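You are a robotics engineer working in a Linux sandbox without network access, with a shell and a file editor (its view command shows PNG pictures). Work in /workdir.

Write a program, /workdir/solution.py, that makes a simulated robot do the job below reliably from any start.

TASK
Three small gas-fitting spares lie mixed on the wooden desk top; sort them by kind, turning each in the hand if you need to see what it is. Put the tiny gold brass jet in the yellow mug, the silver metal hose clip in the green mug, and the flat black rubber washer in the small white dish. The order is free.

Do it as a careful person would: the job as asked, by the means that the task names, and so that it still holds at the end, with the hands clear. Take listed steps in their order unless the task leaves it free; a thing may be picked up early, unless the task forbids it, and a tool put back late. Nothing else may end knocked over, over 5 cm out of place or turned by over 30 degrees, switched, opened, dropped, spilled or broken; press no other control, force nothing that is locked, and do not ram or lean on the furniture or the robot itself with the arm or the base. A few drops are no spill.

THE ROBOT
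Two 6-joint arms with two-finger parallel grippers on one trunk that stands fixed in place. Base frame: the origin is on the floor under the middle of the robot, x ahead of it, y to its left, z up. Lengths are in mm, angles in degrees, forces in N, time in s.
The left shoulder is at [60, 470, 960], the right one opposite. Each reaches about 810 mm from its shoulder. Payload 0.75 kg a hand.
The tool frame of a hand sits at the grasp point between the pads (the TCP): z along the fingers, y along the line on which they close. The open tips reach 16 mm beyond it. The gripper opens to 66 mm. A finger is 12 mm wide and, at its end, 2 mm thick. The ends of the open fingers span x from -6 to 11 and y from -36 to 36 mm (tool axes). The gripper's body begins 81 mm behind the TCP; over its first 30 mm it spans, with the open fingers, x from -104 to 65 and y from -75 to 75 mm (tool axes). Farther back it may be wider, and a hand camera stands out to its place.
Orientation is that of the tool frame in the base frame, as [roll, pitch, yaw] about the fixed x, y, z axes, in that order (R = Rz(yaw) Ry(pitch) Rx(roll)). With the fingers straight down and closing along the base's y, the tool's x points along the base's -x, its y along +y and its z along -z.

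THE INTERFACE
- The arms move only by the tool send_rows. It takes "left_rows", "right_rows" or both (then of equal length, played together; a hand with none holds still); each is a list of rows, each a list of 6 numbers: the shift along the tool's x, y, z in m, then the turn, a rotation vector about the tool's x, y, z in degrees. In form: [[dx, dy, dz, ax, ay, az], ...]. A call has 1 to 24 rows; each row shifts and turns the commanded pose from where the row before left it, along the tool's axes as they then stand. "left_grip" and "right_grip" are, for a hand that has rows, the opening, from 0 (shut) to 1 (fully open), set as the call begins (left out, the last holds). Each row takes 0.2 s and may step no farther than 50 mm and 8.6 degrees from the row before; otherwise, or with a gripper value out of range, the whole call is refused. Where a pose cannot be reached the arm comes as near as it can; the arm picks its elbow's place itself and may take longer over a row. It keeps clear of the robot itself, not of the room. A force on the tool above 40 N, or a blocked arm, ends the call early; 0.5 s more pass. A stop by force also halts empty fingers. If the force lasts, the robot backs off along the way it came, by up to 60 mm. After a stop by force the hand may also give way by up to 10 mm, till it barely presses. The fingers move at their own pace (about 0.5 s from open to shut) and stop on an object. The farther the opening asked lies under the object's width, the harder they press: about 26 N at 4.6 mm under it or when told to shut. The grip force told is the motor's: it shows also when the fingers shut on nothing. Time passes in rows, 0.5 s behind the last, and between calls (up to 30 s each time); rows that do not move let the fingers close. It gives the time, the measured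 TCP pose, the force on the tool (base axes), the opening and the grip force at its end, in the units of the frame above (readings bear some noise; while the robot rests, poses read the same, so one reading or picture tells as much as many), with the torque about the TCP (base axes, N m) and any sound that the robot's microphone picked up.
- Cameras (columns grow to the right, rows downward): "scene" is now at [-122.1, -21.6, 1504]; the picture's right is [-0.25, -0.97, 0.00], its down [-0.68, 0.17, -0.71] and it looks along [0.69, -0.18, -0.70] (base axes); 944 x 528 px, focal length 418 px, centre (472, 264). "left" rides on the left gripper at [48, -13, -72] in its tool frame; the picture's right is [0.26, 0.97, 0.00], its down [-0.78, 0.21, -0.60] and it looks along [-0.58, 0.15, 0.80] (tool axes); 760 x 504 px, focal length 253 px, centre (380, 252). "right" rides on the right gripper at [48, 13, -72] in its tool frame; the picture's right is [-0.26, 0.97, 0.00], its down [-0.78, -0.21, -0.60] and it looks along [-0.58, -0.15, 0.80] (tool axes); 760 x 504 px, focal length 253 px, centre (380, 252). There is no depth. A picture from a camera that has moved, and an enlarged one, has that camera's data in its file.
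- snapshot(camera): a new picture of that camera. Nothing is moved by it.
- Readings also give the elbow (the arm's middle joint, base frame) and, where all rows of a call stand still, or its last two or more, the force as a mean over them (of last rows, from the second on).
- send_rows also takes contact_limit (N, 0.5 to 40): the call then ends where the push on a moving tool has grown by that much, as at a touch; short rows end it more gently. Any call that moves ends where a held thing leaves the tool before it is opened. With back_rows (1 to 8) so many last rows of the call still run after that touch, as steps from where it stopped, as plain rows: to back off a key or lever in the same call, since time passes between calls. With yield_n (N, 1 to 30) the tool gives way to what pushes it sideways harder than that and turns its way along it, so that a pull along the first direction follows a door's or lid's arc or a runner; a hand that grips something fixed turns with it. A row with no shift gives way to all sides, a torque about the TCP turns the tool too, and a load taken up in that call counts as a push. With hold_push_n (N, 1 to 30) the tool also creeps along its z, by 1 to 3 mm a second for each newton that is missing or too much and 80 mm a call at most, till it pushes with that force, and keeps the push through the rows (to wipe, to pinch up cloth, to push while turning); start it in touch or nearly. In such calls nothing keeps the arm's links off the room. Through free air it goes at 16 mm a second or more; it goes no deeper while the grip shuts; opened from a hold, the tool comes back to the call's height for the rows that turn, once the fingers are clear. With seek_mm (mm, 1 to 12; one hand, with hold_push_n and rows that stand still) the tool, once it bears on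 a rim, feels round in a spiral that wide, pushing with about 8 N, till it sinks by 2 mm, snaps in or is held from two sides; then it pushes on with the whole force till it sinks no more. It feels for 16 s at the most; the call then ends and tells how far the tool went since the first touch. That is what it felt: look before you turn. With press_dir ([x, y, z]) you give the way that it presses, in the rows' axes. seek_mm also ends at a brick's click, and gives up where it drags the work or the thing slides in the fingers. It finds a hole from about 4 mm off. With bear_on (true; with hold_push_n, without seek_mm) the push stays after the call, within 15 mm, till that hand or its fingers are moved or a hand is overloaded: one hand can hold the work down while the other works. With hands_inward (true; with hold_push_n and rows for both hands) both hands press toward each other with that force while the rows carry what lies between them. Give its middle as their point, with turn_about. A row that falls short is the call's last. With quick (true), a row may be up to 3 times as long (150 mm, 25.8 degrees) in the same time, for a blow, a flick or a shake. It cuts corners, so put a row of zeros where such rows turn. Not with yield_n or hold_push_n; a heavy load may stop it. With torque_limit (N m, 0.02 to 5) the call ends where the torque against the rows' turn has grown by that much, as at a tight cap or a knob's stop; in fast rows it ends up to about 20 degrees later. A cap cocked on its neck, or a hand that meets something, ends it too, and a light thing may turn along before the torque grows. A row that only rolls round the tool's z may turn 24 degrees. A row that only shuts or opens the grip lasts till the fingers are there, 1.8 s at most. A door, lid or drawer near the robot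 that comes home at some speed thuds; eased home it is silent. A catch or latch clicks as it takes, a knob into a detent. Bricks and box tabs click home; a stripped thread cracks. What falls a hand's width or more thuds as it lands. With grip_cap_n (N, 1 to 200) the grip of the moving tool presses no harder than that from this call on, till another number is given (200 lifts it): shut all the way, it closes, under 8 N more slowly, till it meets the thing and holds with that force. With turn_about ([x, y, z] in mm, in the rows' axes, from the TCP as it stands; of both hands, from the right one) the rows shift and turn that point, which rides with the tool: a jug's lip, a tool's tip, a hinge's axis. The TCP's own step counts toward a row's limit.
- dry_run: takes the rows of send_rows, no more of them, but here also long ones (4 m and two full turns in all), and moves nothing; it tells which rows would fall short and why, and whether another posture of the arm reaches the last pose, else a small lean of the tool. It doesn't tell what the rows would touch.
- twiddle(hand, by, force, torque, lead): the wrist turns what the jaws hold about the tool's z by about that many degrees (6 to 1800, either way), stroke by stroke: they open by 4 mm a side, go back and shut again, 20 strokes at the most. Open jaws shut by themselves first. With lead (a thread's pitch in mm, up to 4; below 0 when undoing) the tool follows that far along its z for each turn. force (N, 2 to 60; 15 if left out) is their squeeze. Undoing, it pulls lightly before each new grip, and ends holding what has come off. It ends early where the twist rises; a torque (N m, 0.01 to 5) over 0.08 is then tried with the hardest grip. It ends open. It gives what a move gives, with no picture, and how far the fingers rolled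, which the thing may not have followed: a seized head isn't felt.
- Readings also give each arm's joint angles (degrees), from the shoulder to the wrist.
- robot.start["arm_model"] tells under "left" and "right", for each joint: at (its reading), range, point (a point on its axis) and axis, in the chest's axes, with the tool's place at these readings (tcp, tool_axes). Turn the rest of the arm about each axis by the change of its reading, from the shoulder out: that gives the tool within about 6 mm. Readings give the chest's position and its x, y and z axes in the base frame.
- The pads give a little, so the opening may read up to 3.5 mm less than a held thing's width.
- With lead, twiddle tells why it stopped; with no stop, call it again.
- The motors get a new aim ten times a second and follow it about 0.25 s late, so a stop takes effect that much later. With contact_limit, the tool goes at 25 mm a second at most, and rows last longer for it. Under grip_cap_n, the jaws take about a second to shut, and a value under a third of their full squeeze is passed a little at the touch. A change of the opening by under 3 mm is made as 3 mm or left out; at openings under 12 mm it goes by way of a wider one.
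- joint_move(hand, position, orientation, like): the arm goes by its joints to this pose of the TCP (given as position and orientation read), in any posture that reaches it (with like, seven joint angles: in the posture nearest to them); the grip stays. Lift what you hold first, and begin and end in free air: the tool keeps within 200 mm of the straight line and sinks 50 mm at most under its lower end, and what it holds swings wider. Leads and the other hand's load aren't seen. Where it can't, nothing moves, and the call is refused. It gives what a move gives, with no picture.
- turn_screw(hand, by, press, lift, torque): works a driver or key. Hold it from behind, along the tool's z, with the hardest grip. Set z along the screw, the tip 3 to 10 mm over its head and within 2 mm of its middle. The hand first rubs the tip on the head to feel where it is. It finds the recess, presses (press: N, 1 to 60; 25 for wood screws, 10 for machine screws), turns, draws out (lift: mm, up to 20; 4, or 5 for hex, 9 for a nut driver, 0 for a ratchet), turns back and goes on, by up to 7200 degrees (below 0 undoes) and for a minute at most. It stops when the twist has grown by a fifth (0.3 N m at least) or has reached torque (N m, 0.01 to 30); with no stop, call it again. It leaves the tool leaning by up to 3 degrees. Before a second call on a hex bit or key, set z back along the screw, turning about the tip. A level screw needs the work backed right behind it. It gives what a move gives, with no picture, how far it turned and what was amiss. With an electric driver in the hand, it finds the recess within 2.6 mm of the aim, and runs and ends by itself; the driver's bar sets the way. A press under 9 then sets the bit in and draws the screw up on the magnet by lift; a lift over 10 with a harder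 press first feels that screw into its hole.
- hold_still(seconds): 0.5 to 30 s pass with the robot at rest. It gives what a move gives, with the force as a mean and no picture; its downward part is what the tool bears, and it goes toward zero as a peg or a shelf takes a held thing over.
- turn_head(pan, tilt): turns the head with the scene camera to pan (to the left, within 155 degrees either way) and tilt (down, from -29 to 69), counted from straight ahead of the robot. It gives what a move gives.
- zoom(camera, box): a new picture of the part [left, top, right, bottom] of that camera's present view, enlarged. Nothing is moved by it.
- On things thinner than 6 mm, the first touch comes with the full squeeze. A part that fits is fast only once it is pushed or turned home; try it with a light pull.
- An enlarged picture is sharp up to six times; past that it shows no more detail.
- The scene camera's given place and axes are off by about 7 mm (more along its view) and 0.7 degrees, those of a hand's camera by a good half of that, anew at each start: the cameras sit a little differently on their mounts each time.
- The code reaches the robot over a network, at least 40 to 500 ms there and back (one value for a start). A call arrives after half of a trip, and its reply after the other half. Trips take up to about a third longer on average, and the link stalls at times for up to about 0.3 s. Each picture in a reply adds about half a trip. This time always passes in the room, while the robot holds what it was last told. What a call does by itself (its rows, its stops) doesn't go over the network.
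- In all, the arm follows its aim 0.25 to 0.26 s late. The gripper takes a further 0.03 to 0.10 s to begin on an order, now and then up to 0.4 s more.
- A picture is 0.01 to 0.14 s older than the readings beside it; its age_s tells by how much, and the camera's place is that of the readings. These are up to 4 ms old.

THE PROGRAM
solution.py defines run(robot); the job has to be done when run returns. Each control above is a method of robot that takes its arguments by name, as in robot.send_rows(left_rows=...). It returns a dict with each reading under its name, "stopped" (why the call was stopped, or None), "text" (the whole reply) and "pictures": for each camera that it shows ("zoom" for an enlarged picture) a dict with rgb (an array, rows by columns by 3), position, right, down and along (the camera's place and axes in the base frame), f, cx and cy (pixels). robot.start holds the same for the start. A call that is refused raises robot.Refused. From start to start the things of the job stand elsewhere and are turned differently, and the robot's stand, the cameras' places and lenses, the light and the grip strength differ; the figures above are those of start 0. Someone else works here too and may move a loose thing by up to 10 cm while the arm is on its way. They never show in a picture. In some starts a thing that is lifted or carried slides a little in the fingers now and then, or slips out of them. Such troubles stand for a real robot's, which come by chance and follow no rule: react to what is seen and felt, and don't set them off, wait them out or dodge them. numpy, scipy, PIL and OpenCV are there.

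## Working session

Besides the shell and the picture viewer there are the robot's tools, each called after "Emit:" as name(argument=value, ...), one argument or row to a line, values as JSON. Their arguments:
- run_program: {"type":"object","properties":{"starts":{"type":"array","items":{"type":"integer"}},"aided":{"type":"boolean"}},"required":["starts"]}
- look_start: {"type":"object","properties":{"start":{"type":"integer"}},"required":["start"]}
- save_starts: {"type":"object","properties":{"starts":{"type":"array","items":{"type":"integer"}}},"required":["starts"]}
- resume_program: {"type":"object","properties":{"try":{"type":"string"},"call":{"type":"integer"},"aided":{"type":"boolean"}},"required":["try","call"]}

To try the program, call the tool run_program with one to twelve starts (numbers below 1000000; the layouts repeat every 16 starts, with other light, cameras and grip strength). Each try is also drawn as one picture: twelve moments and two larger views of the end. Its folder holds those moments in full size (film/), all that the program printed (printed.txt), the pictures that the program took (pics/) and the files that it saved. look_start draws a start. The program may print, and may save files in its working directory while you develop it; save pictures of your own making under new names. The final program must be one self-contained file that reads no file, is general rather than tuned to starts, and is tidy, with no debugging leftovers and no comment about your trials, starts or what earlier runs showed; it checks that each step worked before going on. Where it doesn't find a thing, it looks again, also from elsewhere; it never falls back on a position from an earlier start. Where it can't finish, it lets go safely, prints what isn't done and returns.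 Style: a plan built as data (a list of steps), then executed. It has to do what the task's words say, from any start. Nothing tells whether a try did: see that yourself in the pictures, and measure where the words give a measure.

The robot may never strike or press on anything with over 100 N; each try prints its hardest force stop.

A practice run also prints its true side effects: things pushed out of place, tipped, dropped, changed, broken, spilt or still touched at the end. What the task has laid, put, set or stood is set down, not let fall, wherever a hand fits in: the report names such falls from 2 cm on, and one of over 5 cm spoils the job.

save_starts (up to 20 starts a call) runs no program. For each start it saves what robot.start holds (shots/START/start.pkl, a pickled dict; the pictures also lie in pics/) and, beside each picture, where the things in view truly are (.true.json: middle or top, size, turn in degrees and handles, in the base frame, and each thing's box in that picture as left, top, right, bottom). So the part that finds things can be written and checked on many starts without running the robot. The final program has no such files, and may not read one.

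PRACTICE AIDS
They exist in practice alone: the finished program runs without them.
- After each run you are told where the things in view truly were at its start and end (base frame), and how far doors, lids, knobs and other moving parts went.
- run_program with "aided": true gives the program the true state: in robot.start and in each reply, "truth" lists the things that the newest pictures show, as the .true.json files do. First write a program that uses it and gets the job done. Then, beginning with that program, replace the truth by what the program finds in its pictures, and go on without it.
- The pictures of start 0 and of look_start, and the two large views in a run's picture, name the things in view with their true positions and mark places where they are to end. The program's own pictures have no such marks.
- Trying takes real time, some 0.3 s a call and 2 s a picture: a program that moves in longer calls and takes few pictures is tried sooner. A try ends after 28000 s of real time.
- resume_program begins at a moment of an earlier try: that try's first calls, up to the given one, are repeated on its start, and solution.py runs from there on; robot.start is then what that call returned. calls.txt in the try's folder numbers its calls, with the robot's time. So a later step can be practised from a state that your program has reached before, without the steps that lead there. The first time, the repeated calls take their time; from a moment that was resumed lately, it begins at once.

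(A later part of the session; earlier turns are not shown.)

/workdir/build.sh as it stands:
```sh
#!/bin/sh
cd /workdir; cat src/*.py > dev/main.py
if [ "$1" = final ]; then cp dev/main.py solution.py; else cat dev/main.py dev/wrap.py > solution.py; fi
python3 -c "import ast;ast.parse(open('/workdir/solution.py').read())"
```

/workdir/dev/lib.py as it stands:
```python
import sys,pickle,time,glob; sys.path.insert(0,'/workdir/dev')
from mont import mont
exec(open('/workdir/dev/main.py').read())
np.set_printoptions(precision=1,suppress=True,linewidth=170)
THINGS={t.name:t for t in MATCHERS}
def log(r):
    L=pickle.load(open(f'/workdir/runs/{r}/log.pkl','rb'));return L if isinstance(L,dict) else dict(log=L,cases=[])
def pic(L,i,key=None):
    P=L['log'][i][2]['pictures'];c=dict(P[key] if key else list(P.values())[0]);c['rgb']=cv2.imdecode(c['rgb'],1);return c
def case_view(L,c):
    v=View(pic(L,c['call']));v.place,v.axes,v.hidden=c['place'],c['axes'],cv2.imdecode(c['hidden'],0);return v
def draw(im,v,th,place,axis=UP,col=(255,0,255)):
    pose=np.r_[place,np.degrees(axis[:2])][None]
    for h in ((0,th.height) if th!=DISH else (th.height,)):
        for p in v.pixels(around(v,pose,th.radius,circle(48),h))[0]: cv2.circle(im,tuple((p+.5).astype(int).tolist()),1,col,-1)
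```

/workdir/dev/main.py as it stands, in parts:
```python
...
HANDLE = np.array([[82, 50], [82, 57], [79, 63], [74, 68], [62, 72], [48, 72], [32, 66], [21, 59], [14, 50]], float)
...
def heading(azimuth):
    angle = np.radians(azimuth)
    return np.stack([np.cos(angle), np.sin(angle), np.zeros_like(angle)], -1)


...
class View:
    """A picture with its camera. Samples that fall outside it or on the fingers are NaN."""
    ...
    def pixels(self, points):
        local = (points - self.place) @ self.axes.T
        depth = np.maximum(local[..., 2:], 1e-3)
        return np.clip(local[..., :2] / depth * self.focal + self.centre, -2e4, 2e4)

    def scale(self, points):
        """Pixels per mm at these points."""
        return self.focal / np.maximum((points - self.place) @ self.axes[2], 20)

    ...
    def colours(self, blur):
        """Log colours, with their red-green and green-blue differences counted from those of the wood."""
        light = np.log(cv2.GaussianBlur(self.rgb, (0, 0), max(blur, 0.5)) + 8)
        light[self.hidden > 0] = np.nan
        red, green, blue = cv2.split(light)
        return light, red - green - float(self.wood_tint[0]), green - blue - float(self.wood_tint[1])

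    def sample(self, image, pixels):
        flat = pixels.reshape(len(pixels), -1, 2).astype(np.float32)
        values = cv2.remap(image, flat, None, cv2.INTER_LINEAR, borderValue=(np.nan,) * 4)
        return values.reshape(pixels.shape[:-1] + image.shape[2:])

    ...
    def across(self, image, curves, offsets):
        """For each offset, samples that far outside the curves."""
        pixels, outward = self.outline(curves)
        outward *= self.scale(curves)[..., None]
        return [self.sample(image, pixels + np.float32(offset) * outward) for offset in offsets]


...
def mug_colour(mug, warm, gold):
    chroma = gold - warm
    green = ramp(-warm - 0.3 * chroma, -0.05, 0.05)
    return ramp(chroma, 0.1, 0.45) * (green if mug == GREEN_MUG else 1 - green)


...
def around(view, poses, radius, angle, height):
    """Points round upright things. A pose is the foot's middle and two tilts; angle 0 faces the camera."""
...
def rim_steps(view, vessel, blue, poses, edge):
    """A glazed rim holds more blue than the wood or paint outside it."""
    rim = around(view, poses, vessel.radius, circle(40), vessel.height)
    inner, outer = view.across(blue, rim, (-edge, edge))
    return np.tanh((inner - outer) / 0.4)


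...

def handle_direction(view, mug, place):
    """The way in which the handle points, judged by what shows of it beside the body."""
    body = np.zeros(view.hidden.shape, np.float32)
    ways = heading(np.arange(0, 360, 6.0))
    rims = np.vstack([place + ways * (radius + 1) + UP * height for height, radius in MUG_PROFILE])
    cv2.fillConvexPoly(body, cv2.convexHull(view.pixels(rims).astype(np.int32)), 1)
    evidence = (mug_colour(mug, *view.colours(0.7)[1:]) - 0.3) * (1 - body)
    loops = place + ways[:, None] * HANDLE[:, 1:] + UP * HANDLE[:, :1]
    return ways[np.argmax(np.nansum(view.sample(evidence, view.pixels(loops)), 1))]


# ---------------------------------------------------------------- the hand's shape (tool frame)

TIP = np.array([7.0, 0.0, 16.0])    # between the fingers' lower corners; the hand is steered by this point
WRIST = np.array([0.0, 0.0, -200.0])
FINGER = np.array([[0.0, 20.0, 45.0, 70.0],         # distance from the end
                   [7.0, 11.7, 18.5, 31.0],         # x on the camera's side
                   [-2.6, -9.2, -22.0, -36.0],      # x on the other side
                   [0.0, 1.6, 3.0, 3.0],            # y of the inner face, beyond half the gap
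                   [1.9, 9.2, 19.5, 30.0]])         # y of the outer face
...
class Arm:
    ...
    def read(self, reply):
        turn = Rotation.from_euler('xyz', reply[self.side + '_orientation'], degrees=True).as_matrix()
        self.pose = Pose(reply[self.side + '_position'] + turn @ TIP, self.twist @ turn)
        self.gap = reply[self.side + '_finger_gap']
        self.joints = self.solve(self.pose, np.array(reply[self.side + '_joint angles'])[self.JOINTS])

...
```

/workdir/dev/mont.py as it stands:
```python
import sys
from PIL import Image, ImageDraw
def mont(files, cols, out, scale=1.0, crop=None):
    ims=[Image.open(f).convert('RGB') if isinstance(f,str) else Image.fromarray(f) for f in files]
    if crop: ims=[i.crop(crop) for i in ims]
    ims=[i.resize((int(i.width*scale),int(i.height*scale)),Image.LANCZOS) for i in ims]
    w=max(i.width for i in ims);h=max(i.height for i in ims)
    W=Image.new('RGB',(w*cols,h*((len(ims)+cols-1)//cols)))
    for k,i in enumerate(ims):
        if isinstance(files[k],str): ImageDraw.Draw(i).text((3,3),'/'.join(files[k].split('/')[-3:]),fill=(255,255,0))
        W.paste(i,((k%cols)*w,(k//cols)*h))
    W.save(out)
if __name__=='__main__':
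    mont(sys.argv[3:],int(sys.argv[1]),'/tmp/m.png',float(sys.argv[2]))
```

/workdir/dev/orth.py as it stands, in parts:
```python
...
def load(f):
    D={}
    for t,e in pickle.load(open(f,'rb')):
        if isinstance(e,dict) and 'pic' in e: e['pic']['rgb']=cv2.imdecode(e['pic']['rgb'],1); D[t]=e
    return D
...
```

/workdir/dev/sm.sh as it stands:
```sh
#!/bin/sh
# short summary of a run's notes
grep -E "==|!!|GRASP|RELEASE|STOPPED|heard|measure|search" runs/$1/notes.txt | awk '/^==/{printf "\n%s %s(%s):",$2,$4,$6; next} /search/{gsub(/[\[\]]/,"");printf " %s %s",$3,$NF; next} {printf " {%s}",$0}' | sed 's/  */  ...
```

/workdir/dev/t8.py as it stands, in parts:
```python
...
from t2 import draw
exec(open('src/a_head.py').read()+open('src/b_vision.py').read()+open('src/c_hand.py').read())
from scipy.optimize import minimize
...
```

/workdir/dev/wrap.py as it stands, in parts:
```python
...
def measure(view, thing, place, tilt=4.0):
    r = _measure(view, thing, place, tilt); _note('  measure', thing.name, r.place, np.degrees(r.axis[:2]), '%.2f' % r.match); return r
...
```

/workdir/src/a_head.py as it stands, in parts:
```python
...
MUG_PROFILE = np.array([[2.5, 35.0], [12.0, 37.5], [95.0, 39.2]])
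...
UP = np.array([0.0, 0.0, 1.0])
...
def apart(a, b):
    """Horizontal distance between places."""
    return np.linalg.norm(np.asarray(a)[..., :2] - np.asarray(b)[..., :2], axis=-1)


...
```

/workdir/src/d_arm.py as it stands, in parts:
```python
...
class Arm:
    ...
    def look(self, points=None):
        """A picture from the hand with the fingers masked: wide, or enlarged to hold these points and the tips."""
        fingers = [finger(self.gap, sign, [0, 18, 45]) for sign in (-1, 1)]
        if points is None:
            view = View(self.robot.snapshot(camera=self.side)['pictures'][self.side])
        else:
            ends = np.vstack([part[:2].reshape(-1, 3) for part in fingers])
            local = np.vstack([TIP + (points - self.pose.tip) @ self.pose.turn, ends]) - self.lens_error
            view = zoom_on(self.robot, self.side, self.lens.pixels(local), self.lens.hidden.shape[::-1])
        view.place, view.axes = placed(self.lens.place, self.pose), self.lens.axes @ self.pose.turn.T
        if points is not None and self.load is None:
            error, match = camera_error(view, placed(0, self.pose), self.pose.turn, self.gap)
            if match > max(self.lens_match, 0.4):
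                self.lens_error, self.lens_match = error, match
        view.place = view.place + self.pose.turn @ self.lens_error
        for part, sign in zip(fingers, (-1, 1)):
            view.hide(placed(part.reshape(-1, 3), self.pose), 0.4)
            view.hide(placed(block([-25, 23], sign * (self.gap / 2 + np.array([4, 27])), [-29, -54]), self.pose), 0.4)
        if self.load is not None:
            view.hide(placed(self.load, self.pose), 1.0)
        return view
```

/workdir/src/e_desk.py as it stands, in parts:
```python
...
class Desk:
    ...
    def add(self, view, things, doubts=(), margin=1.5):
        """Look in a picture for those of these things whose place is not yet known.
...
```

```bash
cd /workdir && for r in 012_start2 012_start9 012_start6; do echo; echo "#### $r"; dev/sm.sh $r | cut -c1-400; done
```

```text
#### 012_start2

free_hands washer(0):
locate washer(4): dish 0.96 mug 0.90 mug 0.89 washer 0.96 jet 0.75 clip 0.72 washer 0.00 { GRASP left swivel 0 lean 9 clear 23.9 handles [0, -5]}
approach washer(7): washer 0.95 washer 0.93 washer 0.93 washer 0.94 washer 0.94 washer 0.95
land washer(19): washer 0.93
grip washer(27):
carry washer(28): dish 0.97 mug 0.91 mug 0.89 { RELEASE lean 22 entry [ 0. 0. 43.5] deep [0. 0. 5.5]} dish 0.85 { measure white dish [466.5 -14.9 798.1] [-1.2 0.4] 0.84}
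put washer(32):
confirm washer(41): washer 0.94
free_hands jet(42):
locate jet(44): dish 0.97 mug 0.90 mug 0.89 washer 0.10 jet 0.75 clip 0.72 washer 0.00 { GRASP right swivel 0 lean 9 clear 40.6 handles [0, -5]}
approach jet(45): jet 0.74 jet 0.73 jet 0.72 jet 0.72 jet 0.76 jet 0.81
land jet(56): jet 0.83
grip jet(64):
carry jet(65): dish 0.97 mug 0.58 mug 0.04 { RELEASE lean 37 entry [-12.9 -10.4 109. ] deep [ 4.7 3.8 79. ]} mug 0.72 { measure yellow mug [588.8 -44. 799.4] [1.9 2. ] 0.77}
put jet(69):
confirm jet(75):
free_hands clip(76):
locate clip(78): dish 0.97 mug 0.90 mug 0.89 washer 0.10 jet 0.25 clip 0.71 washer 0.00 { GRASP right swivel 0 lean 9 clear 38.5 handles [0, 0]}
approach clip(79): clip 0.73 washer 0.00 clip 0.79 washer 0.26 clip 0.84 washer 0.26 clip 0.80 washer 0.16 clip 0.81 washer 0.07 clip 0.84 washer 0.14
land clip(91): clip 0.88 washer 0.05
grip clip(99):
carry clip(100): dish 0.97 mug 0.90 mug 0.77 { RELEASE lean 18 entry [ -6.4 -4. 109. ] deep [ 4.1 2.5 71. ]} mug 0.53 { measure green mug [ 583.1 -147.8 800.1] [-1.8 -1.7] 0.56}
put clip(104):
confirm clip(108):
inspect -(109): dish 0.97 mug 0.90 mug 0.89 washer 0.10 jet 0.25 clip 0.29

#### 012_start9

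free_hands washer(0):
locate washer(4): dish 0.96 mug 0.86 mug 0.86 washer 0.96 jet 0.71 clip 0.65 washer 0.00 { GRASP left swivel 0 lean 21 clear 17.5 handles [0, 0]}
approach washer(7): washer 0.96 washer 0.94 washer 0.94 washer 0.95 washer 0.92 washer 0.93
land washer(18): washer 0.93 washer 0.94
grip washer(37):
carry washer(38): dish 0.36 mug 0.55 mug 0.86 { RELEASE lean 32 entry [ 7.1 -5.6 43.5] deep [ 7.1 -5.6 5.5]} dish 0.88 { measure white dish [575.4 66.5 807.6] [-2.3 1. ] 0.95}
put washer(42):
confirm washer(51): washer 0.92
free_hands jet(52):
locate jet(54): dish 0.96 mug 0.86 mug 0.86 washer 0.11 jet 0.71 clip 0.66 washer 0.00 { GRASP left swivel 0 lean 9 clear 17.2 handles [0, 0]}
approach jet(55): jet 0.71 jet 0.70 jet 0.72 jet 0.73 jet 0.78 jet 0.81
land jet(67): jet 0.78
grip jet(74):
carry jet(75): dish 0.46 mug 0.85 mug 0.86 {!! SETBACK it was put down for the other hand}
free_hands clip(85):
locate clip(87): dish 0.96 mug 0.86 mug 0.86 washer 0.11 jet 0.69 clip 0.66 washer 0.00 { GRASP right swivel -15 lean 9 clear 19.4 handles [0, 0]}
approach clip(88): clip 0.66 washer 0.00 clip 0.82 washer 0.33 clip 0.80 washer 0.21 clip 0.81 washer 0.15 clip 0.82 washer 0.00 clip 0.81 washer 0.06
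land clip(99): clip 0.85 washer 0.04
grip clip(107):
carry clip(108): dish 0.96 mug 0.86 mug 0.06 { RELEASE lean 18 entry [ -6.4 -3.9 109. ] deep [ 4.1 2.5 71. ]} mug 0.48 { measure green mug [ 580.7 -147.9 800.8] [-0.2 -1.4] 0.50}
put clip(112):
confirm clip(116):
inspect -(117): dish 0.96 mug 0.86 mug 0.86 washer 0.11 jet 0.68 clip 0.37
free_hands jet(120):
locate jet(120): dish 0.96 mug 0.86 mug 0.86 washer 0.11 jet 0.68 clip 0.37 { GRASP right swivel 0 lean 15 clear 44.2 handles [0, 0]}
approach jet(121): jet 0.67 jet 0.63 jet 0.68 jet 0.70 jet 0.75 jet 0.79
land jet(132): jet 0.79 jet 0.80
grip jet(148):
carry jet(149): dish 0.49 mug 0.04 mug 0.01 { RELEASE lean 38 entry [-13.2 -10.6 109. ] deep [ 5.1 4.1 79. ]} mug 0.63 { measure yellow mug [588.7 -35. 797.6] [ 2. -2.] 0.73}
put jet(153):
confirm jet(157):
inspect -(158): dish 0.96 mug 0.86 mug 0.86 washer 0.11 jet 0.28 clip 0.35

#### 012_start6

free_hands washer(0):
locate washer(4): dish 0.96 mug 0.85 mug 0.86 washer 0.96 jet 0.74 clip 0.67 washer 0.00 { GRASP left swivel 0 lean 9 clear 29.7 handles [-174, -12]}
approach washer(7): washer 0.96 washer 0.89 washer 0.88 washer 0.94 washer 0.94 washer 0.94
land washer(18): washer 0.92 washer 0.91
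grip washer(33):
carry washer(34): dish 0.73 mug 0.85 mug 0.86 { RELEASE lean 23 entry [ 2.3 -1.9 43.5] deep [ 2.3 -1.9 5.5]} dish 0.91 { measure white dish [560.3 67.9 806.8] [-1.1 0.5] 0.97}
put washer(38):
confirm washer(50): washer 0.94
free_hands jet(51):
locate jet(53): dish 0.96 mug 0.85 mug 0.86 washer 0.13 jet 0.75 clip 0.66 washer 0.00 { GRASP left swivel 30 lean 18 clear 17.4 handles [-174, -5]}
approach jet(54): jet 0.75 jet 0.75 jet 0.78 jet 0.79 jet 0.81 jet 0.79
land jet(66): jet 0.80 jet 0.80
grip jet(85):
carry jet(86): dish 0.34 mug 0.46 mug 0.86 { RELEASE lean 51 entry [-16.8 16.2 109. ] deep [-0.8 0.7 91. ]} mug 0.40 { measure yellow mug [593.9 -27.6 811. ] [-2.3 -1.7] 0.78}
put jet(90):
confirm jet(97):
free_hands clip(98):
locate clip(100): dish 0.96 mug 0.85 mug 0.86 washer 0.13 jet 0.26 clip 0.66 washer 0.00 { GRASP right swivel 0 lean 9 clear 16.9 handles [-174, -12]}
approach clip(101): clip 0.67 washer 0.00 clip 0.73 washer 0.42 clip 0.74 washer 0.24 clip 0.83 washer 0.01 clip 0.79 washer 0.07 clip 0.82 washer 0.16
land clip(112): clip 0.82 washer 0.02
grip clip(121):
carry clip(122): dish 0.96 mug 0.85 mug 0.15 { RELEASE lean 24 entry [-13.1 -7.7 109. ] deep [-1.6 -1. 79. ]} mug 0.42 { measure green mug [ 598. -154.2 803.4] [-1.2 -2. ] 0.62}
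put clip(126):
confirm clip(132):
inspect -(133): dish 0.96 mug 0.85 mug 0.86 washer 0.13 jet 0.26 clip 0.38
```

```bash
cd /workdir/dev && cat > h2.py <<'EOF'
# harness: hand-camera sightings of vessels
from lib import *
import warnings;warnings.simplefilter('ignore')
for r in sys.argv[1:]:
    L=log(r);seen=set()
    for c in L['cases']:
        n,k,rep=L['log'][c['call']]
        if n!='snapshot' or k['camera']=='scene' or 'mug' not in c['thing'] or c['call'] in seen or c['high'][0]-c['low'][0]>100: continue
        seen.add(c['call']);v=case_view(L,c);mug=THINGS[c['thing']]
        fit=measure(v,mug,c['found']);poses=np.r_[fit.place,np.degrees(fit.axis[:2])][None];edge=2.0;scale=float(v.scale(fit.place))
        light, warm, gold = v.colours(0.35 * edge * scale);view=v
        colour, blue = mug_colour(mug, warm, gold), light[..., 2].copy()
        arc, rise = np.linspace(-0.9, 0.9, 12), np.linspace(12, mug.height - 8, 10)
        wall=lambda poses, angle, height: around(view, poses, np.interp(height, *MUG_PROFILE.T), angle, height)
        limb = np.arccos(np.minimum(mug.radius / apart(poses, view.place), 0.9))[:, None]
        steps = [rim_steps(view, mug, blue, poses, edge)]
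        for angle, height in ((limb * arc, MUG_PROFILE[0, 0]), (limb + 0 * rise, rise), (-limb + 0 * rise, rise[::-1])):
            inner, outer = view.across(colour, wall(poses, angle, height), (-edge, edge));steps.append(inner - outer)
        body = wall(poses, limb * np.tile([-0.7, 0, 0.7], len(rise)), np.repeat(rise, 3))
        print(r,c['call'],mug.name[:5],'d %.0f'%apart(v.place,fit.place),'search %.2f fit %.2f'%(c['match'],fit.match),' '.join('%.2f(%.0f%%)'%(np.nanmean(s),100*np.isfinite(s).mean()) for s in steps),'body %.2f'%np.nanmean(view.sample(colour, view.pixels(body))))
EOF
python3 h2.py 010_start{0,1,2,9} 012_start{1,2,6,9} 2>&1 | tail -30; python3 - <<'EOF'
import sys; sys.path.insert(0,'/workdir/dev')
from lib import *
L=log('012_start6');c=[c for c in L['cases'] if c['thing']=='green mug'][0];p=pic(L,c['call']);v=View(p)
px=v.pixels(c['found']+UP*45).astype(int);im=p['rgb'][max(px[1]-130,0):px[1]+110,px[0]-260:px[0]+110]
cv2.imwrite('/tmp/m.png',cv2.resize(im[...,::-1],None,fx=3,fy=3,interpolation=cv2.INTER_CUBIC))
EOF
```

```text
010_start0 69 yello d 107 search 0.74 fit 0.82 0.74(75%) nan(0%) 0.87(100%) 1.00(100%) body 0.97
010_start0 73 yello d 78 search 0.54 fit 0.54 0.53(42%) nan(0%) 0.94(80%) 0.97(70%) body 0.99
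010_start0 105 green d 71 search 0.39 fit 0.45 0.85(62%) 0.29(100%) 0.21(100%) 0.63(100%) body 0.71
010_start0 108 green d 57 search 0.22 fit 0.33 0.45(52%) 0.34(100%) 0.34(100%) 0.72(100%) body 0.68
010_start0 181 green d 67 search 0.48 fit 0.48 0.86(60%) 0.33(100%) 0.26(100%) 0.70(100%) body 0.73
010_start0 184 green d 56 search 0.37 fit 0.33 0.33(45%) 0.30(100%) 0.31(100%) 0.83(100%) body 0.74
010_start1 64 yello d 117 search 0.68 fit 0.88 0.79(70%) 0.94(67%) 0.99(100%) 1.00(100%) body 0.97
010_start1 67 yello d 95 search 0.68 fit 0.80 0.61(48%) 0.84(33%) 0.96(100%) 1.00(100%) body 0.93
010_start2 88 yello d 104 search 0.81 fit 0.83 0.77(62%) nan(0%) 0.85(100%) 0.98(80%) body 0.99
010_start2 91 yello d 78 search 0.55 fit 0.58 0.70(35%) nan(0%) 0.92(90%) 1.00(70%) body 0.98
010_start2 133 green d 83 search 0.54 fit 0.56 0.69(65%) 0.12(100%) 0.48(100%) 0.84(100%) body 0.90
010_start2 136 green d 62 search 0.39 fit 0.47 0.62(48%) 0.30(42%) 0.51(100%) 0.81(100%) body 0.73
010_start9 80 green d 71 search 0.50 fit 0.55 0.81(57%) 0.21(67%) 0.35(100%) 0.72(100%) body 0.82
010_start9 83 green d 53 search 0.55 fit 0.54 0.70(50%) nan(0%) 0.52(60%) 0.79(90%) body 0.86
010_start9 160 yello d 97 search 0.65 fit 0.70 0.66(78%) nan(0%) 0.90(90%) 0.64(70%) body 0.99
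010_start9 165 yello d 73 search 0.47 fit 0.49 0.62(28%) nan(0%) 0.94(80%) 0.99(70%) body 1.00
012_start1 70 yello d 113 search 0.76 fit 0.83 0.74(75%) 0.74(42%) 0.96(100%) 1.00(100%) body 0.97
012_start1 103 green d 65 search 0.28 fit 0.37 0.60(72%) 0.40(100%) 0.30(100%) 0.34(100%) body 0.74
012_start1 108 green d 65 search 0.29 fit 0.40 0.65(72%) 0.37(100%) 0.33(100%) 0.44(100%) body 0.73
012_start1 113 green d 64 search 0.29 fit 0.41 0.67(70%) 0.37(100%) 0.34(100%) 0.45(100%) body 0.73
012_start1 118 green d 66 search 0.30 fit 0.38 0.64(72%) 0.40(100%) 0.28(100%) 0.34(100%) body 0.73
012_start1 158 green d 62 search 0.37 fit 0.40 0.66(75%) 0.36(100%) 0.34(100%) 0.48(100%) body 0.72
012_start2 69 yello d 97 search 0.72 fit 0.77 0.70(55%) 0.48(8%) 0.78(100%) 0.98(100%) body 0.98
012_start2 104 green d 74 search 0.53 fit 0.56 0.84(65%) 0.12(100%) 0.41(100%) 0.70(100%) body 0.85
012_start6 90 yello d 129 search 0.40 fit 0.78 0.73(78%) 0.98(8%) 0.70(100%) 0.99(100%) body 0.97
012_start6 126 green d 92 search 0.42 fit 0.62 0.83(62%) 0.53(100%) 0.47(100%) 0.77(100%) body 0.81
012_start9 112 green d 66 search 0.48 fit 0.50 0.85(60%) 0.23(100%) 0.33(100%) 0.69(100%) body 0.77
012_start9 153 yello d 94 search 0.63 fit 0.73 0.63(68%) nan(0%) 0.83(100%) 0.93(90%) body 0.97
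```

View /tmp/m.png

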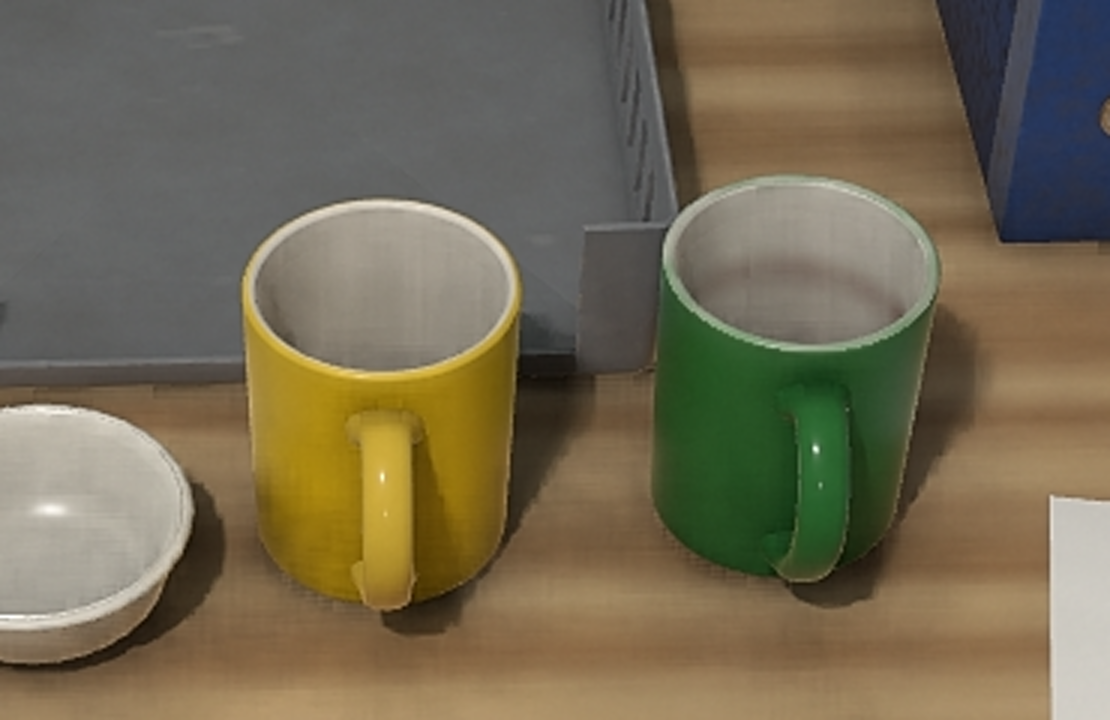

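```bash
cd /workdir && sed -n '/== approach hose/,$p' runs/012_start6/notes.txt | grep -vE "lens|search rubber" | cut -c1-210 | sed -n '18,70p'; cd dev; python3 - <<'EOF'
from lib import *
L=log('012_start6')
for i,(n,k,rep) in enumerate(L['log']):
    m=[(t['centre'],t.get('yaw',t.get('turn'))) for t in rep.get('truth',[]) if t['name']=='mug' and t['centre'][1]<-100]
    if m and i>98: print(i,n,m)
import json,glob
for s in range(16):
    f=glob.glob(f'/workdir/shots/{s}/pics/*scene.true.json')
    T=json.load(open(f[0]));T=T if isinstance(T,list) else T.get('things',T)
    print(s,[(t['name'][:4],[int(x) for x in t['centre'][:2]],int(t.get('yaw',t.get('turn',0)))) for t in T if t['name'] in('mug','small dish','brass jet','hose clip','gas washer')])
EOF
```

```text
  twist [-2.9 -6.7  5.1] point [ 481.9 -170.8  810.1]
  move#111 r to [ 478.4 -173.3  824.1] d [  0.4   1.7 -19.7] off [-0.4  0.7 -1. ] rot [-0.  0. -0.] gap 39.1 F [-17.9 -11.9   0.7] lag [ 0.02 -0.37 -0.69 -0.04  0.18  0.24]
  [pic call 112 zoom]
  search hose clip [ 481.9 -171.2  806.1] 0.82
  twist [-3.2 -6.6  5.1] point [ 481.7 -171.2  810.4]
== land hose clip call 112 t 151.1
  move#113 r to [ 478.2 -173.7  816.4] d [ 0.2 -1.1 -6.6] off [-0.8 -0.1 -0.7] rot [-0.2 -0.1  0.2] gap 39.1 F [3.3 2.2 6. ] lag [-0.34 -0.26  0.15  0.39 -0.07 -0.39]
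  move#114 r to [ 478.2 -173.7  812.9] d [ 0.8  0.1 -2.8] off [ 0.8 -1.8 -0.6] rot [ 0.1  0.2 -0.1] gap 39.1 F [-16.1  -9.6   2.1] lag [ 0.   -0.38 -0.64  0.08 -0.26 -0.05]
  move#115 r to [ 478.2 -173.7  809.4] d [-0.8  1.8 -2.9] off [-0.  -1.  -0.5] rot [-0.   0.1  0. ] gap 39.1 F [4.8 2.1 5.7] lag [ 0.14 -0.27  0.08 -0.07 -0.08  0.39]
  move#116 r to [ 478.2 -173.7  805.9] d [ 0.  1. -3.] off [-0.6 -0.9 -0.1] rot [-0.1  0.2 -0.1] gap 39.1 F [-0.5 -1.   5.1] lag [ 0.1  -0.28  0.05 -0.08 -0.37  0.2 ]
  move#117 r to [ 478.2 -173.7  802.4] d [ 0.6  0.9 -3.4] off [-0.3 -0.8  2. ] rot [-0.3  0.   0.1] gap 38.8 F [-1.8 -3.3  7.8] lag [ 0.02 -0.07  0.28  0.13 -0.57 -0.48]
  move#118 r to [ 478.2 -173.7  798.9] d [ 0.3  0.8 -5.5] off [-0.1 -0.6  5.4] rot [-0.1  0.   0.3] gap 38.8 F [-1.3 -2.5 14.6] lag [ 0.06  0.25  0.39  0.49 -0.93 -0.22]
  move#119 r to [ 478.2 -173.7  795.4] d [ 0.1  0.6 -8.9] off [ 0.2 -0.3  8.9] rot [ 0.   0.  -0.4] gap 39.1 F [-0.6 -1.1 19.3] lag [ 0.08  0.57  0.54  0.48 -1.32 -0.29]
  move#120 r to [ 478.2 -173.7  801.3] d [-0.2  0.3 -3. ] off [-0.  -0.5  3.2] rot [ 0.1  0.  -0.1] gap 39.1 F [ 3.3  1.1 10.6] lag [ 0.13  0.1   0.16  0.25 -0.42 -0.37]
  TOUCH 804.5
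  [pic call 121 zoom]
  search hose clip [ 482.7 -171.9  804.5] 0.82
== grip hose clip call 121 t 162.8
== carry hose clip call 122 t 164.5
  [pic call 123 zoom]
  search white dish [559.8  68.2 804.5] 0.96
  search yellow mug [586.9 -35.4 804.5] 0.85
  search green mug [ 595.5 -156.5  804.5] 0.15
  RELEASE lean 24 entry [-13.1  -7.7 109. ] deep [-1.6 -1.  79. ]
  move#124 r to [ 479.3 -175.   819.5] d [ 0.   0.  15.3] off [-3.3  1.3 -2.9] rot [-0.2  0.8 -0. ] gap 18.0 F [-1.4 -1.8 -8.5] lag [ 0.05 -2.92 -0.53  0.14 -0.35  0.22]
  PATH 479,-174,52 493,-172,52 507,-170,52 521,-168,106 535,-166,112 549,-164,112 563,-162,112 566,-162,112 569,-162,112 572,-163,112 575,-163,112 578,-163,112 581,-163,119
  move#125 r to [ 581.  -163.9  919.5] d [105.    9.8 102.9] off [ 1.9 -1.4 -1.4] rot [-0.   0.3 -0.3] gap 18.0 F [-25.9 -13.9  -5.7] lag [-0.08 -0.83  0.23 -0.12 -0.77  0.09]
  [pic call 126 snapshot]
  search green mug [ 595.6 -156.8  804.5] 0.42
  measure green mug [ 598.  -154.2  803.4] [-1.2 -2. ] 0.62
== put hose clip call 126 t 170.6
  move#127 r to [ 582.9 -165.3  912.4] d [-0.  -0.  -5.8] off [0.9 0.  4.7] rot [0.1 0.1 0.2] gap 18.0 F [23.3 13.   3.9] lag [ 0.02 -2.93  1.28  0.19 -1.1  -0.18]
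  move#128 r to [ 582.9 -165.3  912.4] d [-0.9 -0.  -4.7] off [ 0.3 -0.6 -3.9] rot [ 0.2  0.1 -0.3] gap 18.0 F [26.  14.2  1.8] lag [ 0.15 -2.99  0.44 -0.2  -0.18  0.12]
  move#129 r to [ 582.9 -165.3  912.4] d [-0.3  0.6  3.9] off [ 0.8 -0.2  0.2] rot [-0.1 -0.3 -0. ] gap 18.0 F [-3.9 -2.3 -9.7] lag [ 0.1  -2.97 -0.57  0.06 -0.06 -0.29]
  move#130 r to [ 594.4 -158.5  882.4] d [ 10.7   7.  -30.2] off [-1.9  0.2 -2.6] rot [-0.1  0.4  0.2] gap 18.0 F [-25.9 -13.3  -1.8] lag [ 0.05 -0.34 -0.88 -0.01 -0.37  0.01]
  move#132 r to [ 582.9 -165.3  912.4] d [-11.   -7.6  32. ] off [ 0.3 -2.3 -3.2] rot [ 0.1  0.4 -0.2] gap 27.0 F [26.  14.1 -0.3] lag [ 0.02 -3.09  0.2  -0.38  0.09  0.39]
== confirm hose clip call 132 t 180.0
== inspect - - call 133 t 181.2
  move#134 r to [ 582.7 -169.4  937. ] d [ 0.   0.  27.5] off [ 0.3 -0.4  0.1] rot [-0.2  0.3 -0. ] gap 0.0 F [-3.1 -2.  -8.8] lag [ 0.16 -3.42  0.14 -0.31 -0.63  0.36]
  move#135 r to [ 260.  -338.3 1075. ] d [-323.  -168.5  137.9] off [-0.9 -2.4  7.6] rot [ 1.3 -2.2 -0.3] gap 0.0 F [12.3  6.5  7.4] lag [ 0.42 -1.29  0.1  -0.2   0.23  0.3 ]
  [pic call 136 zoom]
  search white dish [560.6  66.6 800. ] 0.96
  search yellow mug [587.6 -37.1 800. ] 0.85
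  search green mug [ 596.2 -157.3  800. ] 0.86
  search brass jet [598.1 177.8 800. ] 0.26
  search hose clip [645.8 -94.7 800. ] 0.38
99 send_rows [([576.0, -154.0, 847.0], 180.0)]
100 send_rows [([576.0, -154.0, 847.0], 180.0)]
101 zoom [([576.0, -154.0, 847.0], 180.0)]
102 send_rows [([576.0, -154.0, 847.0], 180.0)]
103 zoom [([576.0, -154.0, 847.0], 180.0)]
104 zoom [([576.0, -154.0, 847.0], 180.0)]
105 send_rows [([576.0, -154.0, 847.0], 180.0)]
106 zoom [([576.0, -154.0, 847.0], 180.0)]
107 send_rows [([576.0, -154.0, 847.0], 180.0)]
108 zoom [([576.0, -154.0, 847.0], 180.0)]
109 send_rows [([576.0, -154.0, 847.0], 180.0)]
110 zoom [([576.0, -154.0, 847.0], 180.0)]
111 send_rows [([576.0, -154.0, 847.0], 180.0)]
112 zoom [([576.0, -154.0, 847.0], 180.0)]
113 send_rows [([576.0, -154.0, 847.0], 180.0)]
114 send_rows [([576.0, -154.0, 847.0], 180.0)]
115 send_rows [([576.0, -154.0, 847.0], 180.0)]
116 send_rows [([576.0, -154.0, 847.0], 180.0)]
117 send_rows [([576.0, -154.0, 847.0], 180.0)]
118 send_rows [([576.0, -154.0, 847.0], 180.0)]
119 send_rows [([576.0, -154.0, 847.0], 180.0)]
120 send_rows [([576.0, -154.0, 847.0], 180.0)]
121 zoom [([576.0, -154.0, 847.0], 180.0)]
122 send_rows [([576.0, -154.0, 847.0], 180.0)]
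123 zoom [([576.0, -154.0, 847.0], 180.0)]
124 send_rows [([576.0, -154.0, 847.0], 180.0)]
125 send_rows [([578.0, -153.0, 847.0], 179.0)]
126 snapshot [([578.0, -153.0, 847.0], 179.0)]
127 send_rows [([578.0, -153.0, 847.0], 179.0)]
128 send_rows [([578.0, -153.0, 847.0], 179.0)]
129 send_rows [([578.0, -153.0, 847.0], 179.0)]
130 send_rows [([578.0, -153.0, 847.0], 179.0)]
131 send_rows [([578.0, -153.0, 847.0], 179.0)]
132 send_rows [([578.0, -153.0, 847.0], 179.0)]
133 send_rows [([578.0, -153.0, 847.0], 179.0)]
134 send_rows [([578.0, -153.0, 847.0], 179.0)]
135 send_rows [([578.0, -153.0, 847.0], 179.0)]
136 zoom [([578.0, -153.0, 847.0], 179.0)]
0 [('bras', [421, -99], 18), ('mug', [608, -40], 0), ('hose', [421, -176], 116), ('mug', [568, -158], 91), ('gas ', [418, 3], 108), ('smal', [518, 68], 84)]
1 [('bras', [422, -88], -92), ('mug', [608, -40], 0), ('hose', [484, -68], -1), ('mug', [497, -155], 172), ('gas ', [468, 113], -8), ('smal', [543, 80], 179)]
2 [('bras', [421, -126], 81), ('mug', [608, -40], 0), ('hose', [416, -221], -66), ('mug', [598, -150], 0), ('gas ', [426, 140], -4), ('smal', [471, 59], 161)]
3 [('bras', [504, -225], 92), ('mug', [587, -41], 94), ('hose', [493, -167], 61), ('mug', [598, -200], 0), ('gas ', [425, -116], -5), ('smal', [469, 8], 31)]
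4 [('mug', [608, -40], 0), ('hose', [425, -248], 56), ('mug', [598, -150], 0), ('gas ', [452, 131], 158), ('smal', [560, 70], -90)]
5 [('bras', [478, -11], -26), ('mug', [608, -40], 0), ('hose', [415, -95], -32), ('mug', [598, -150], 0), ('gas ', [477, 57], -43), ('smal', [560, 70], -90)]
6 [('bras', [483, 33], 178), ('mug', [569, -33], 179), ('hose', [481, -169], 92), ('mug', [576, -154], 180), ('gas ', [442, 124], -135), ('smal', [560, 70], -90)]
7 [('bras', [480, -151], 83), ('mug', [608, -40], 0), ('hose', [502, -83], 63), ('mug', [598, -150], 0), ('gas ', [483, 75], 40), ('smal', [560, 70], -90)]
8 [('bras', [412, -145], -47), ('mug', [608, -40], 0), ('hose', [486, -153], -120), ('mug', [598, -150], 0), ('gas ', [470, 57], 98), ('smal', [560, 70], -90)]
9 [('bras', [493, 89], -136), ('mug', [608, -40], 0), ('hose', [492, -161], 124), ('mug', [598, -150], 0), ('gas ', [486, 11], 160), ('smal', [573, 65], 2)]
10 [('bras', [442, -119], 25), ('mug', [608, -40], 0), ('hose', [479, -182], 27), ('mug', [568, -138], -5), ('gas ', [467, 75], 127), ('smal', [560, 70], -90)]
11 [('bras', [560, -105], 92), ('mug', [658, -40], 0), ('hose', [561, -28], -133), ('mug', [648, -150], 0), ('gas ', [500, 110], 124), ('smal', [589, 61], 84)]
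12 [('bras', [514, -132], -137), ('mug', [608, -40], 0), ('hose', [451, -30], -110), ('mug', [636, -238], -86), ('gas ', [422, 36], 175), ('smal', [498, 73], -97)]
13 [('bras', [501, -128], -25), ('mug', [608, -40], 0), ('hose', [430, -64], 113), ('mug', [598, -150], 0), ('gas ', [519, -27], 92), ('smal', [498, 70], -168)]
14 [('bras', [464, -103], 64), ('mug', [623, -51], -6), ('hose', [533, -132], -40), ('mug', [648, -150], 0), ('gas ', [507, 86], -162), ('smal', [593, 67], 72)]
15 [('bras', [516, -231], 132), ('mug', [575, -93], -4), ('hose', [467, -246], -41), ('mug', [598, -200], 0), ('gas ', [473, -76], 75), ('smal', [545, 7], 178)]
```

```bash
cd /workdir && python3 - <<'EOF'
import re
p='src/b_vision.py';s=open(p).read()
i=s.index('def handle_direction')
s=s[:i]+'''def handle_direction(view, mug, place):
    """The way in which the handle points, judged by its colour beside the body and its edges in front of it."""
    ways, scale = heading(np.arange(0, 360, 6.0)), view.scale(place)
    body = np.zeros(view.hidden.shape, np.float32)
    rims = np.vstack([place + ways * (radius + 1) + UP * height for height, radius in MUG_PROFILE])
    cv2.fillConvexPoly(body, cv2.convexHull(view.pixels(rims).astype(np.int32)), 1)
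    light, warm, gold = view.colours(0.7)
    colour = np.nan_to_num(mug_colour(mug, warm, gold))
    wall = cv2.erode(((colour > 0.5) * body).astype(np.uint8), np.ones((int(3 * scale) | 1,) * 2, np.uint8))
    edges = np.tanh(np.nan_to_num(np.abs(np.gradient(light, axis=1)).sum(-1)) * scale / 0.4) * wall
    loops = place + ways[:, None] * HANDLE[:, 1:] + UP * HANDLE[:, :1]
    beside = view.sample((colour - 0.3) * (1 - body), view.pixels(loops))
    flanks = [view.sample(cv2.dilate(edges, np.ones((3, 3))), view.pixels(loops + np.cross(ways, UP)[:, None] * side))
              for side in (-6.5, 6.5)]
    facing = ways @ (view.place - place) > 0
    return ways[np.argmax(np.nansum(beside + facing[:, None] * sum(flanks) / 2, 1))]


'''
open(p,'w').write(s)
EOF
./build.sh; cd dev; cat > h3.py <<'EOF'
# harness: handle directions
from lib import *
import warnings;warnings.simplefilter('ignore')
import inspect
src=open('/workdir/dev/main.py').read();i=src.index('def handle_direction');j=src.index('\n\n\n',i)
exec(src[i:j].replace('return ways[np.argmax(np.nansum(beside + facing[:, None] * sum(flanks) / 2, 1))]','return np.nansum(beside,1), facing*np.nansum(sum(flanks)/2,1)').replace('handle_direction','hd'))
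for r in sys.argv[1:]:
    L=log(r);seen={}
    for c in L['cases']:
        n,k,rep=L['log'][c['call']]
        if k['camera']!='scene' or 'mug' not in c['thing'] or c['match']<0.35: continue
        T=[t for t in rep.get('truth',[]) if t['name']=='mug']
        if not T: continue
        t=min(T,key=lambda t:apart(t['centre'],c['found']));yaw=t.get('yaw',t.get('turn'))
        key=(c['thing'],round(c['match'],1))
        if key in seen: continue
        seen[key]=1
        v=case_view(L,c);a,b=hd(v,THINGS[c['thing']],c['found']);s=a+b;best=np.argmax(s)*6;A=np.arange(0,360,6)
        far=np.abs((A-yaw+180)%360-180)>30
        print(r,c['call'],c['thing'][:5],'m %.2f'%c['match'],'true %d got %d'%(yaw,(best+180)%360-180),'best %.1f+%.1f'%(a[best//6],b[best//6]),'other %.1f'%s[far].max(),'at',A[far][np.argmax(s[far])],'<<<' if far[best//6] else '')
EOF
python3 h3.py 010_start{0,1,2,9} 012_start{1,2,6,9}
```

```text
010_start0 7 yello m 0.90 true 0 got 0 best 1.1+0.0 other 0.6 at 198 
010_start0 7 green m 0.79 true 91 got 84 best 4.9+0.0 other 0.3 at 186 
010_start0 64 yello m 0.45 true 0 got 0 best 1.0+0.0 other 0.8 at 156 
010_start0 148 yello m 0.68 true 0 got 0 best 1.6+0.0 other 0.7 at 156 
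010_start0 176 green m 0.50 true 91 got 90 best 4.5+0.0 other 0.3 at 144 
010_start0 228 yello m 0.41 true 0 got 0 best 1.2+0.0 other 1.1 at 174 
010_start1 7 yello m 0.89 true 0 got 0 best 0.8+0.0 other 0.6 at 198 
010_start1 7 green m 0.82 true 172 got 174 best -0.7+4.0 other -0.4 at 138 
010_start1 553 yello m 0.83 true 0 got 162 best -0.9+2.1 other 1.2 at 162 <<<
010_start1 627 yello m 0.68 true 0 got 0 best 1.0+0.0 other 0.9 at 162 
010_start2 7 yello m 0.90 true 0 got 0 best 1.5+0.0 other 0.6 at 198 
010_start2 7 green m 0.89 true 0 got -6 best 1.3+0.0 other 0.3 at 150 
010_start2 83 yello m 0.65 true 0 got 0 best 1.4+0.0 other 1.0 at 192 
010_start2 128 green m 0.77 true 0 got 0 best 1.3+0.0 other 0.4 at 150 
010_start9 7 yello m 0.86 true 0 got -168 best -0.9+1.4 other 0.5 at 192 <<<
010_start9 7 green m 0.86 true 0 got 0 best 1.0+0.0 other 0.5 at 192 
010_start9 35 yello m 0.53 true 0 got -180 best -0.4+1.8 other 1.5 at 180 <<<
012_start1 7 yello m 0.89 true 0 got 0 best 1.1+0.0 other 0.7 at 198 
012_start1 7 green m 0.83 true 172 got 174 best -0.8+4.2 other -0.3 at 138 
012_start1 66 yello m 0.47 true 0 got 0 best 0.9+0.0 other 0.4 at 162 
012_start2 7 yello m 0.90 true 0 got 0 best 1.5+0.0 other 0.6 at 198 
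012_start2 7 green m 0.89 true 0 got -6 best 1.3+0.0 other 0.3 at 150 
012_start2 66 yello m 0.58 true 0 got -168 best -0.9+2.7 other 1.8 at 192 <<<
012_start2 101 green m 0.77 true 0 got 0 best 1.2+0.0 other 0.6 at 192 
012_start6 7 yello m 0.85 true 179 got -180 best -0.6+4.8 other -0.5 at 354 
012_start6 7 green m 0.86 true 180 got -180 best -0.6+5.1 other 0.0 at 144 
012_start6 35 yello m 0.85 true 179 got -180 best -0.6+4.8 other -0.5 at 354 
012_start6 87 yello m 0.46 true 179 got -180 best -0.9+3.8 other -0.5 at 6 
012_start9 7 yello m 0.86 true 0 got -168 best -0.9+1.4 other 0.5 at 192 <<<
012_start9 7 green m 0.86 true 0 got 0 best 1.0+0.0 other 0.5 at 192 
012_start9 39 yello m 0.55 true 0 got 174 best -0.5+1.9 other 1.4 at 174 <<<
012_start9 76 yello m 0.85 true 0 got 156 best -0.9+1.7 other 0.8 at 156 <<<
```

```bash
cd /workdir && for v in "ramp(np.nan_to_num(np.abs(np.gradient(light[..., 1], axis=1))) * scale, 0.04, 0.12)" "ramp(np.nan_to_num(np.abs(np.gradient(light[..., :2], axis=1)).sum(-1)) * scale, 0.08, 0.2)" "ramp(np.nan_to_num(np.abs(np.gradient(light, axis=1)).sum(-1)) * scale, 0.2, 0.45)"; do python3 - "$v" <<'EOF'
import re,sys
p='src/b_vision.py';s=open(p).read()
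s=re.sub(r'    edges = .*\* wall\n','    edges = '+sys.argv[1]+' * wall\n',s)
open(p,'w').write(s)
EOF
./build.sh; echo "$v"; (cd dev; python3 h3.py 010_start{1,9} 012_start{1,2,6,9} | cut -d' ' -f1-3,6- | grep -vE "got (0|-6) .*other 0\.[0-4]"); done
```

```text
ramp(np.nan_to_num(np.abs(np.gradient(light[..., 1], axis=1))) * scale, 0.04, 0.12)
010_start1 7 yello true 0 got 0 best 0.8+0.0 other -0.8 at 174 
010_start1 7 green true 172 got 174 best -0.7+3.6 other -0.8 at 348 
010_start1 553 yello true 0 got 0 best 0.9+0.0 other -0.4 at 162 
010_start1 627 yello true 0 got 0 best 1.0+0.0 other -0.5 at 156 
010_start9 7 yello true 0 got 0 best 0.5+0.0 other -0.6 at 180 
010_start9 7 green true 0 got 0 best 1.0+0.0 other -0.6 at 192 
010_start9 35 yello true 0 got 174 best -0.4+0.6 other 0.2 at 174 <<<
012_start1 7 yello true 0 got 0 best 1.1+0.0 other -0.8 at 198 
012_start1 7 green true 172 got 174 best -0.8+3.9 other -0.8 at 348 
012_start2 7 yello true 0 got 0 best 1.5+0.0 other -0.7 at 198 
012_start2 7 green true 0 got -6 best 1.3+0.0 other -0.9 at 150 
012_start2 66 yello true 0 got -168 best -0.9+2.2 other 1.3 at 192 <<<
012_start6 7 yello true 179 got -180 best -0.6+4.5 other -0.5 at 354 
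012_start6 7 green true 180 got -180 best -0.6+5.6 other -0.2 at 348 
012_start6 35 yello true 179 got -180 best -0.6+4.7 other -0.5 at 354 
012_start6 87 yello true 179 got -180 best -0.9+3.5 other -0.5 at 6 
012_start9 7 yello true 0 got 0 best 0.5+0.0 other -0.6 at 180 
012_start9 7 green true 0 got 0 best 1.0+0.0 other -0.6 at 192 
012_start9 76 yello true 0 got 0 best 0.5+0.0 other -0.6 at 174 
ramp(np.nan_to_num(np.abs(np.gradient(light[..., :2], axis=1)).sum(-1)) * scale, 0.08, 0.2)
010_start1 7 yello true 0 got 0 best 0.8+0.0 other -0.8 at 174 
010_start1 7 green true 172 got 174 best -0.7+4.0 other -0.8 at 348 
010_start1 553 yello true 0 got 0 best 0.9+0.0 other -0.4 at 162 
010_start1 627 yello true 0 got 0 best 1.0+0.0 other -0.4 at 156 
010_start9 7 yello true 0 got 0 best 0.5+0.0 other -0.6 at 180 
010_start9 7 green true 0 got 0 best 1.0+0.0 other -0.3 at 192 
010_start9 35 yello true 0 got 174 best -0.4+0.8 other 0.3 at 174 <<<
012_start1 7 yello true 0 got 0 best 1.1+0.0 other -0.8 at 198 
012_start1 7 green true 172 got 174 best -0.8+4.2 other -0.5 at 138 
012_start2 7 yello true 0 got 0 best 1.5+0.0 other -0.7 at 198 
012_start2 7 green true 0 got -6 best 1.3+0.0 other -0.2 at 150 
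012_start2 66 yello true 0 got -168 best -0.9+2.3 other 1.4 at 192 <<<
012_start6 7 yello true 179 got -180 best -0.6+4.6 other -0.5 at 354 
012_start6 7 green true 180 got -180 best -0.6+5.8 other -0.2 at 144 
012_start6 35 yello true 179 got -180 best -0.6+4.7 other -0.5 at 354 
012_start6 87 yello true 179 got -180 best -0.9+3.6 other -0.5 at 6 
012_start9 7 yello true 0 got 0 best 0.5+0.0 other -0.6 at 180 
012_start9 7 green true 0 got 0 best 1.0+0.0 other -0.3 at 192 
012_start9 76 yello true 0 got 0 best 0.5+0.0 other -0.6 at 174 
ramp(np.nan_to_num(np.abs(np.gradient(light, axis=1)).sum(-1)) * scale, 0.2, 0.45)
010_start1 7 yello true 0 got 0 best 0.8+0.0 other -0.8 at 174 
010_start1 7 green true 172 got 174 best -0.7+3.3 other -0.8 at 348 
010_start1 553 yello true 0 got 0 best 0.9+0.0 other -0.7 at 162 
010_start1 627 yello true 0 got 0 best 1.0+0.0 other -0.6 at 156 
010_start9 7 yello true 0 got 0 best 0.5+0.0 other -0.6 at 180 
010_start9 7 green true 0 got 0 best 1.0+0.0 other -0.5 at 192 
010_start9 35 yello true 0 got -180 best -0.4+0.5 other 0.2 at 180 <<<
012_start1 7 yello true 0 got 0 best 1.1+0.0 other -0.8 at 198 
012_start1 7 green true 172 got 174 best -0.8+3.3 other -0.8 at 348 
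012_start2 7 yello true 0 got 0 best 1.5+0.0 other -0.8 at 192 
012_start2 7 green true 0 got -6 best 1.3+0.0 other -0.8 at 150 
012_start2 66 yello true 0 got -168 best -0.9+2.2 other 1.3 at 192 <<<
012_start2 101 green true 0 got 0 best 1.2+0.0 other -0.5 at 192 
012_start6 7 yello true 179 got -180 best -0.6+4.2 other -0.5 at 354 
012_start6 7 green true 180 got -180 best -0.6+5.3 other -0.2 at 348 
012_start6 35 yello true 179 got -180 best -0.6+4.4 other -0.5 at 354 
012_start6 87 yello true 179 got -180 best -0.9+3.2 other -0.5 at 6 
012_start9 7 yello true 0 got 0 best 0.5+0.0 other -0.6 at 180 
012_start9 7 green true 0 got 0 best 1.0+0.0 other -0.5 at 192 
012_start9 39 yello true 0 got 0 best 0.5+0.0 other -0.1 at 162 
012_start9 76 yello true 0 got 0 best 0.5+0.0 other -0.6 at 174 
```

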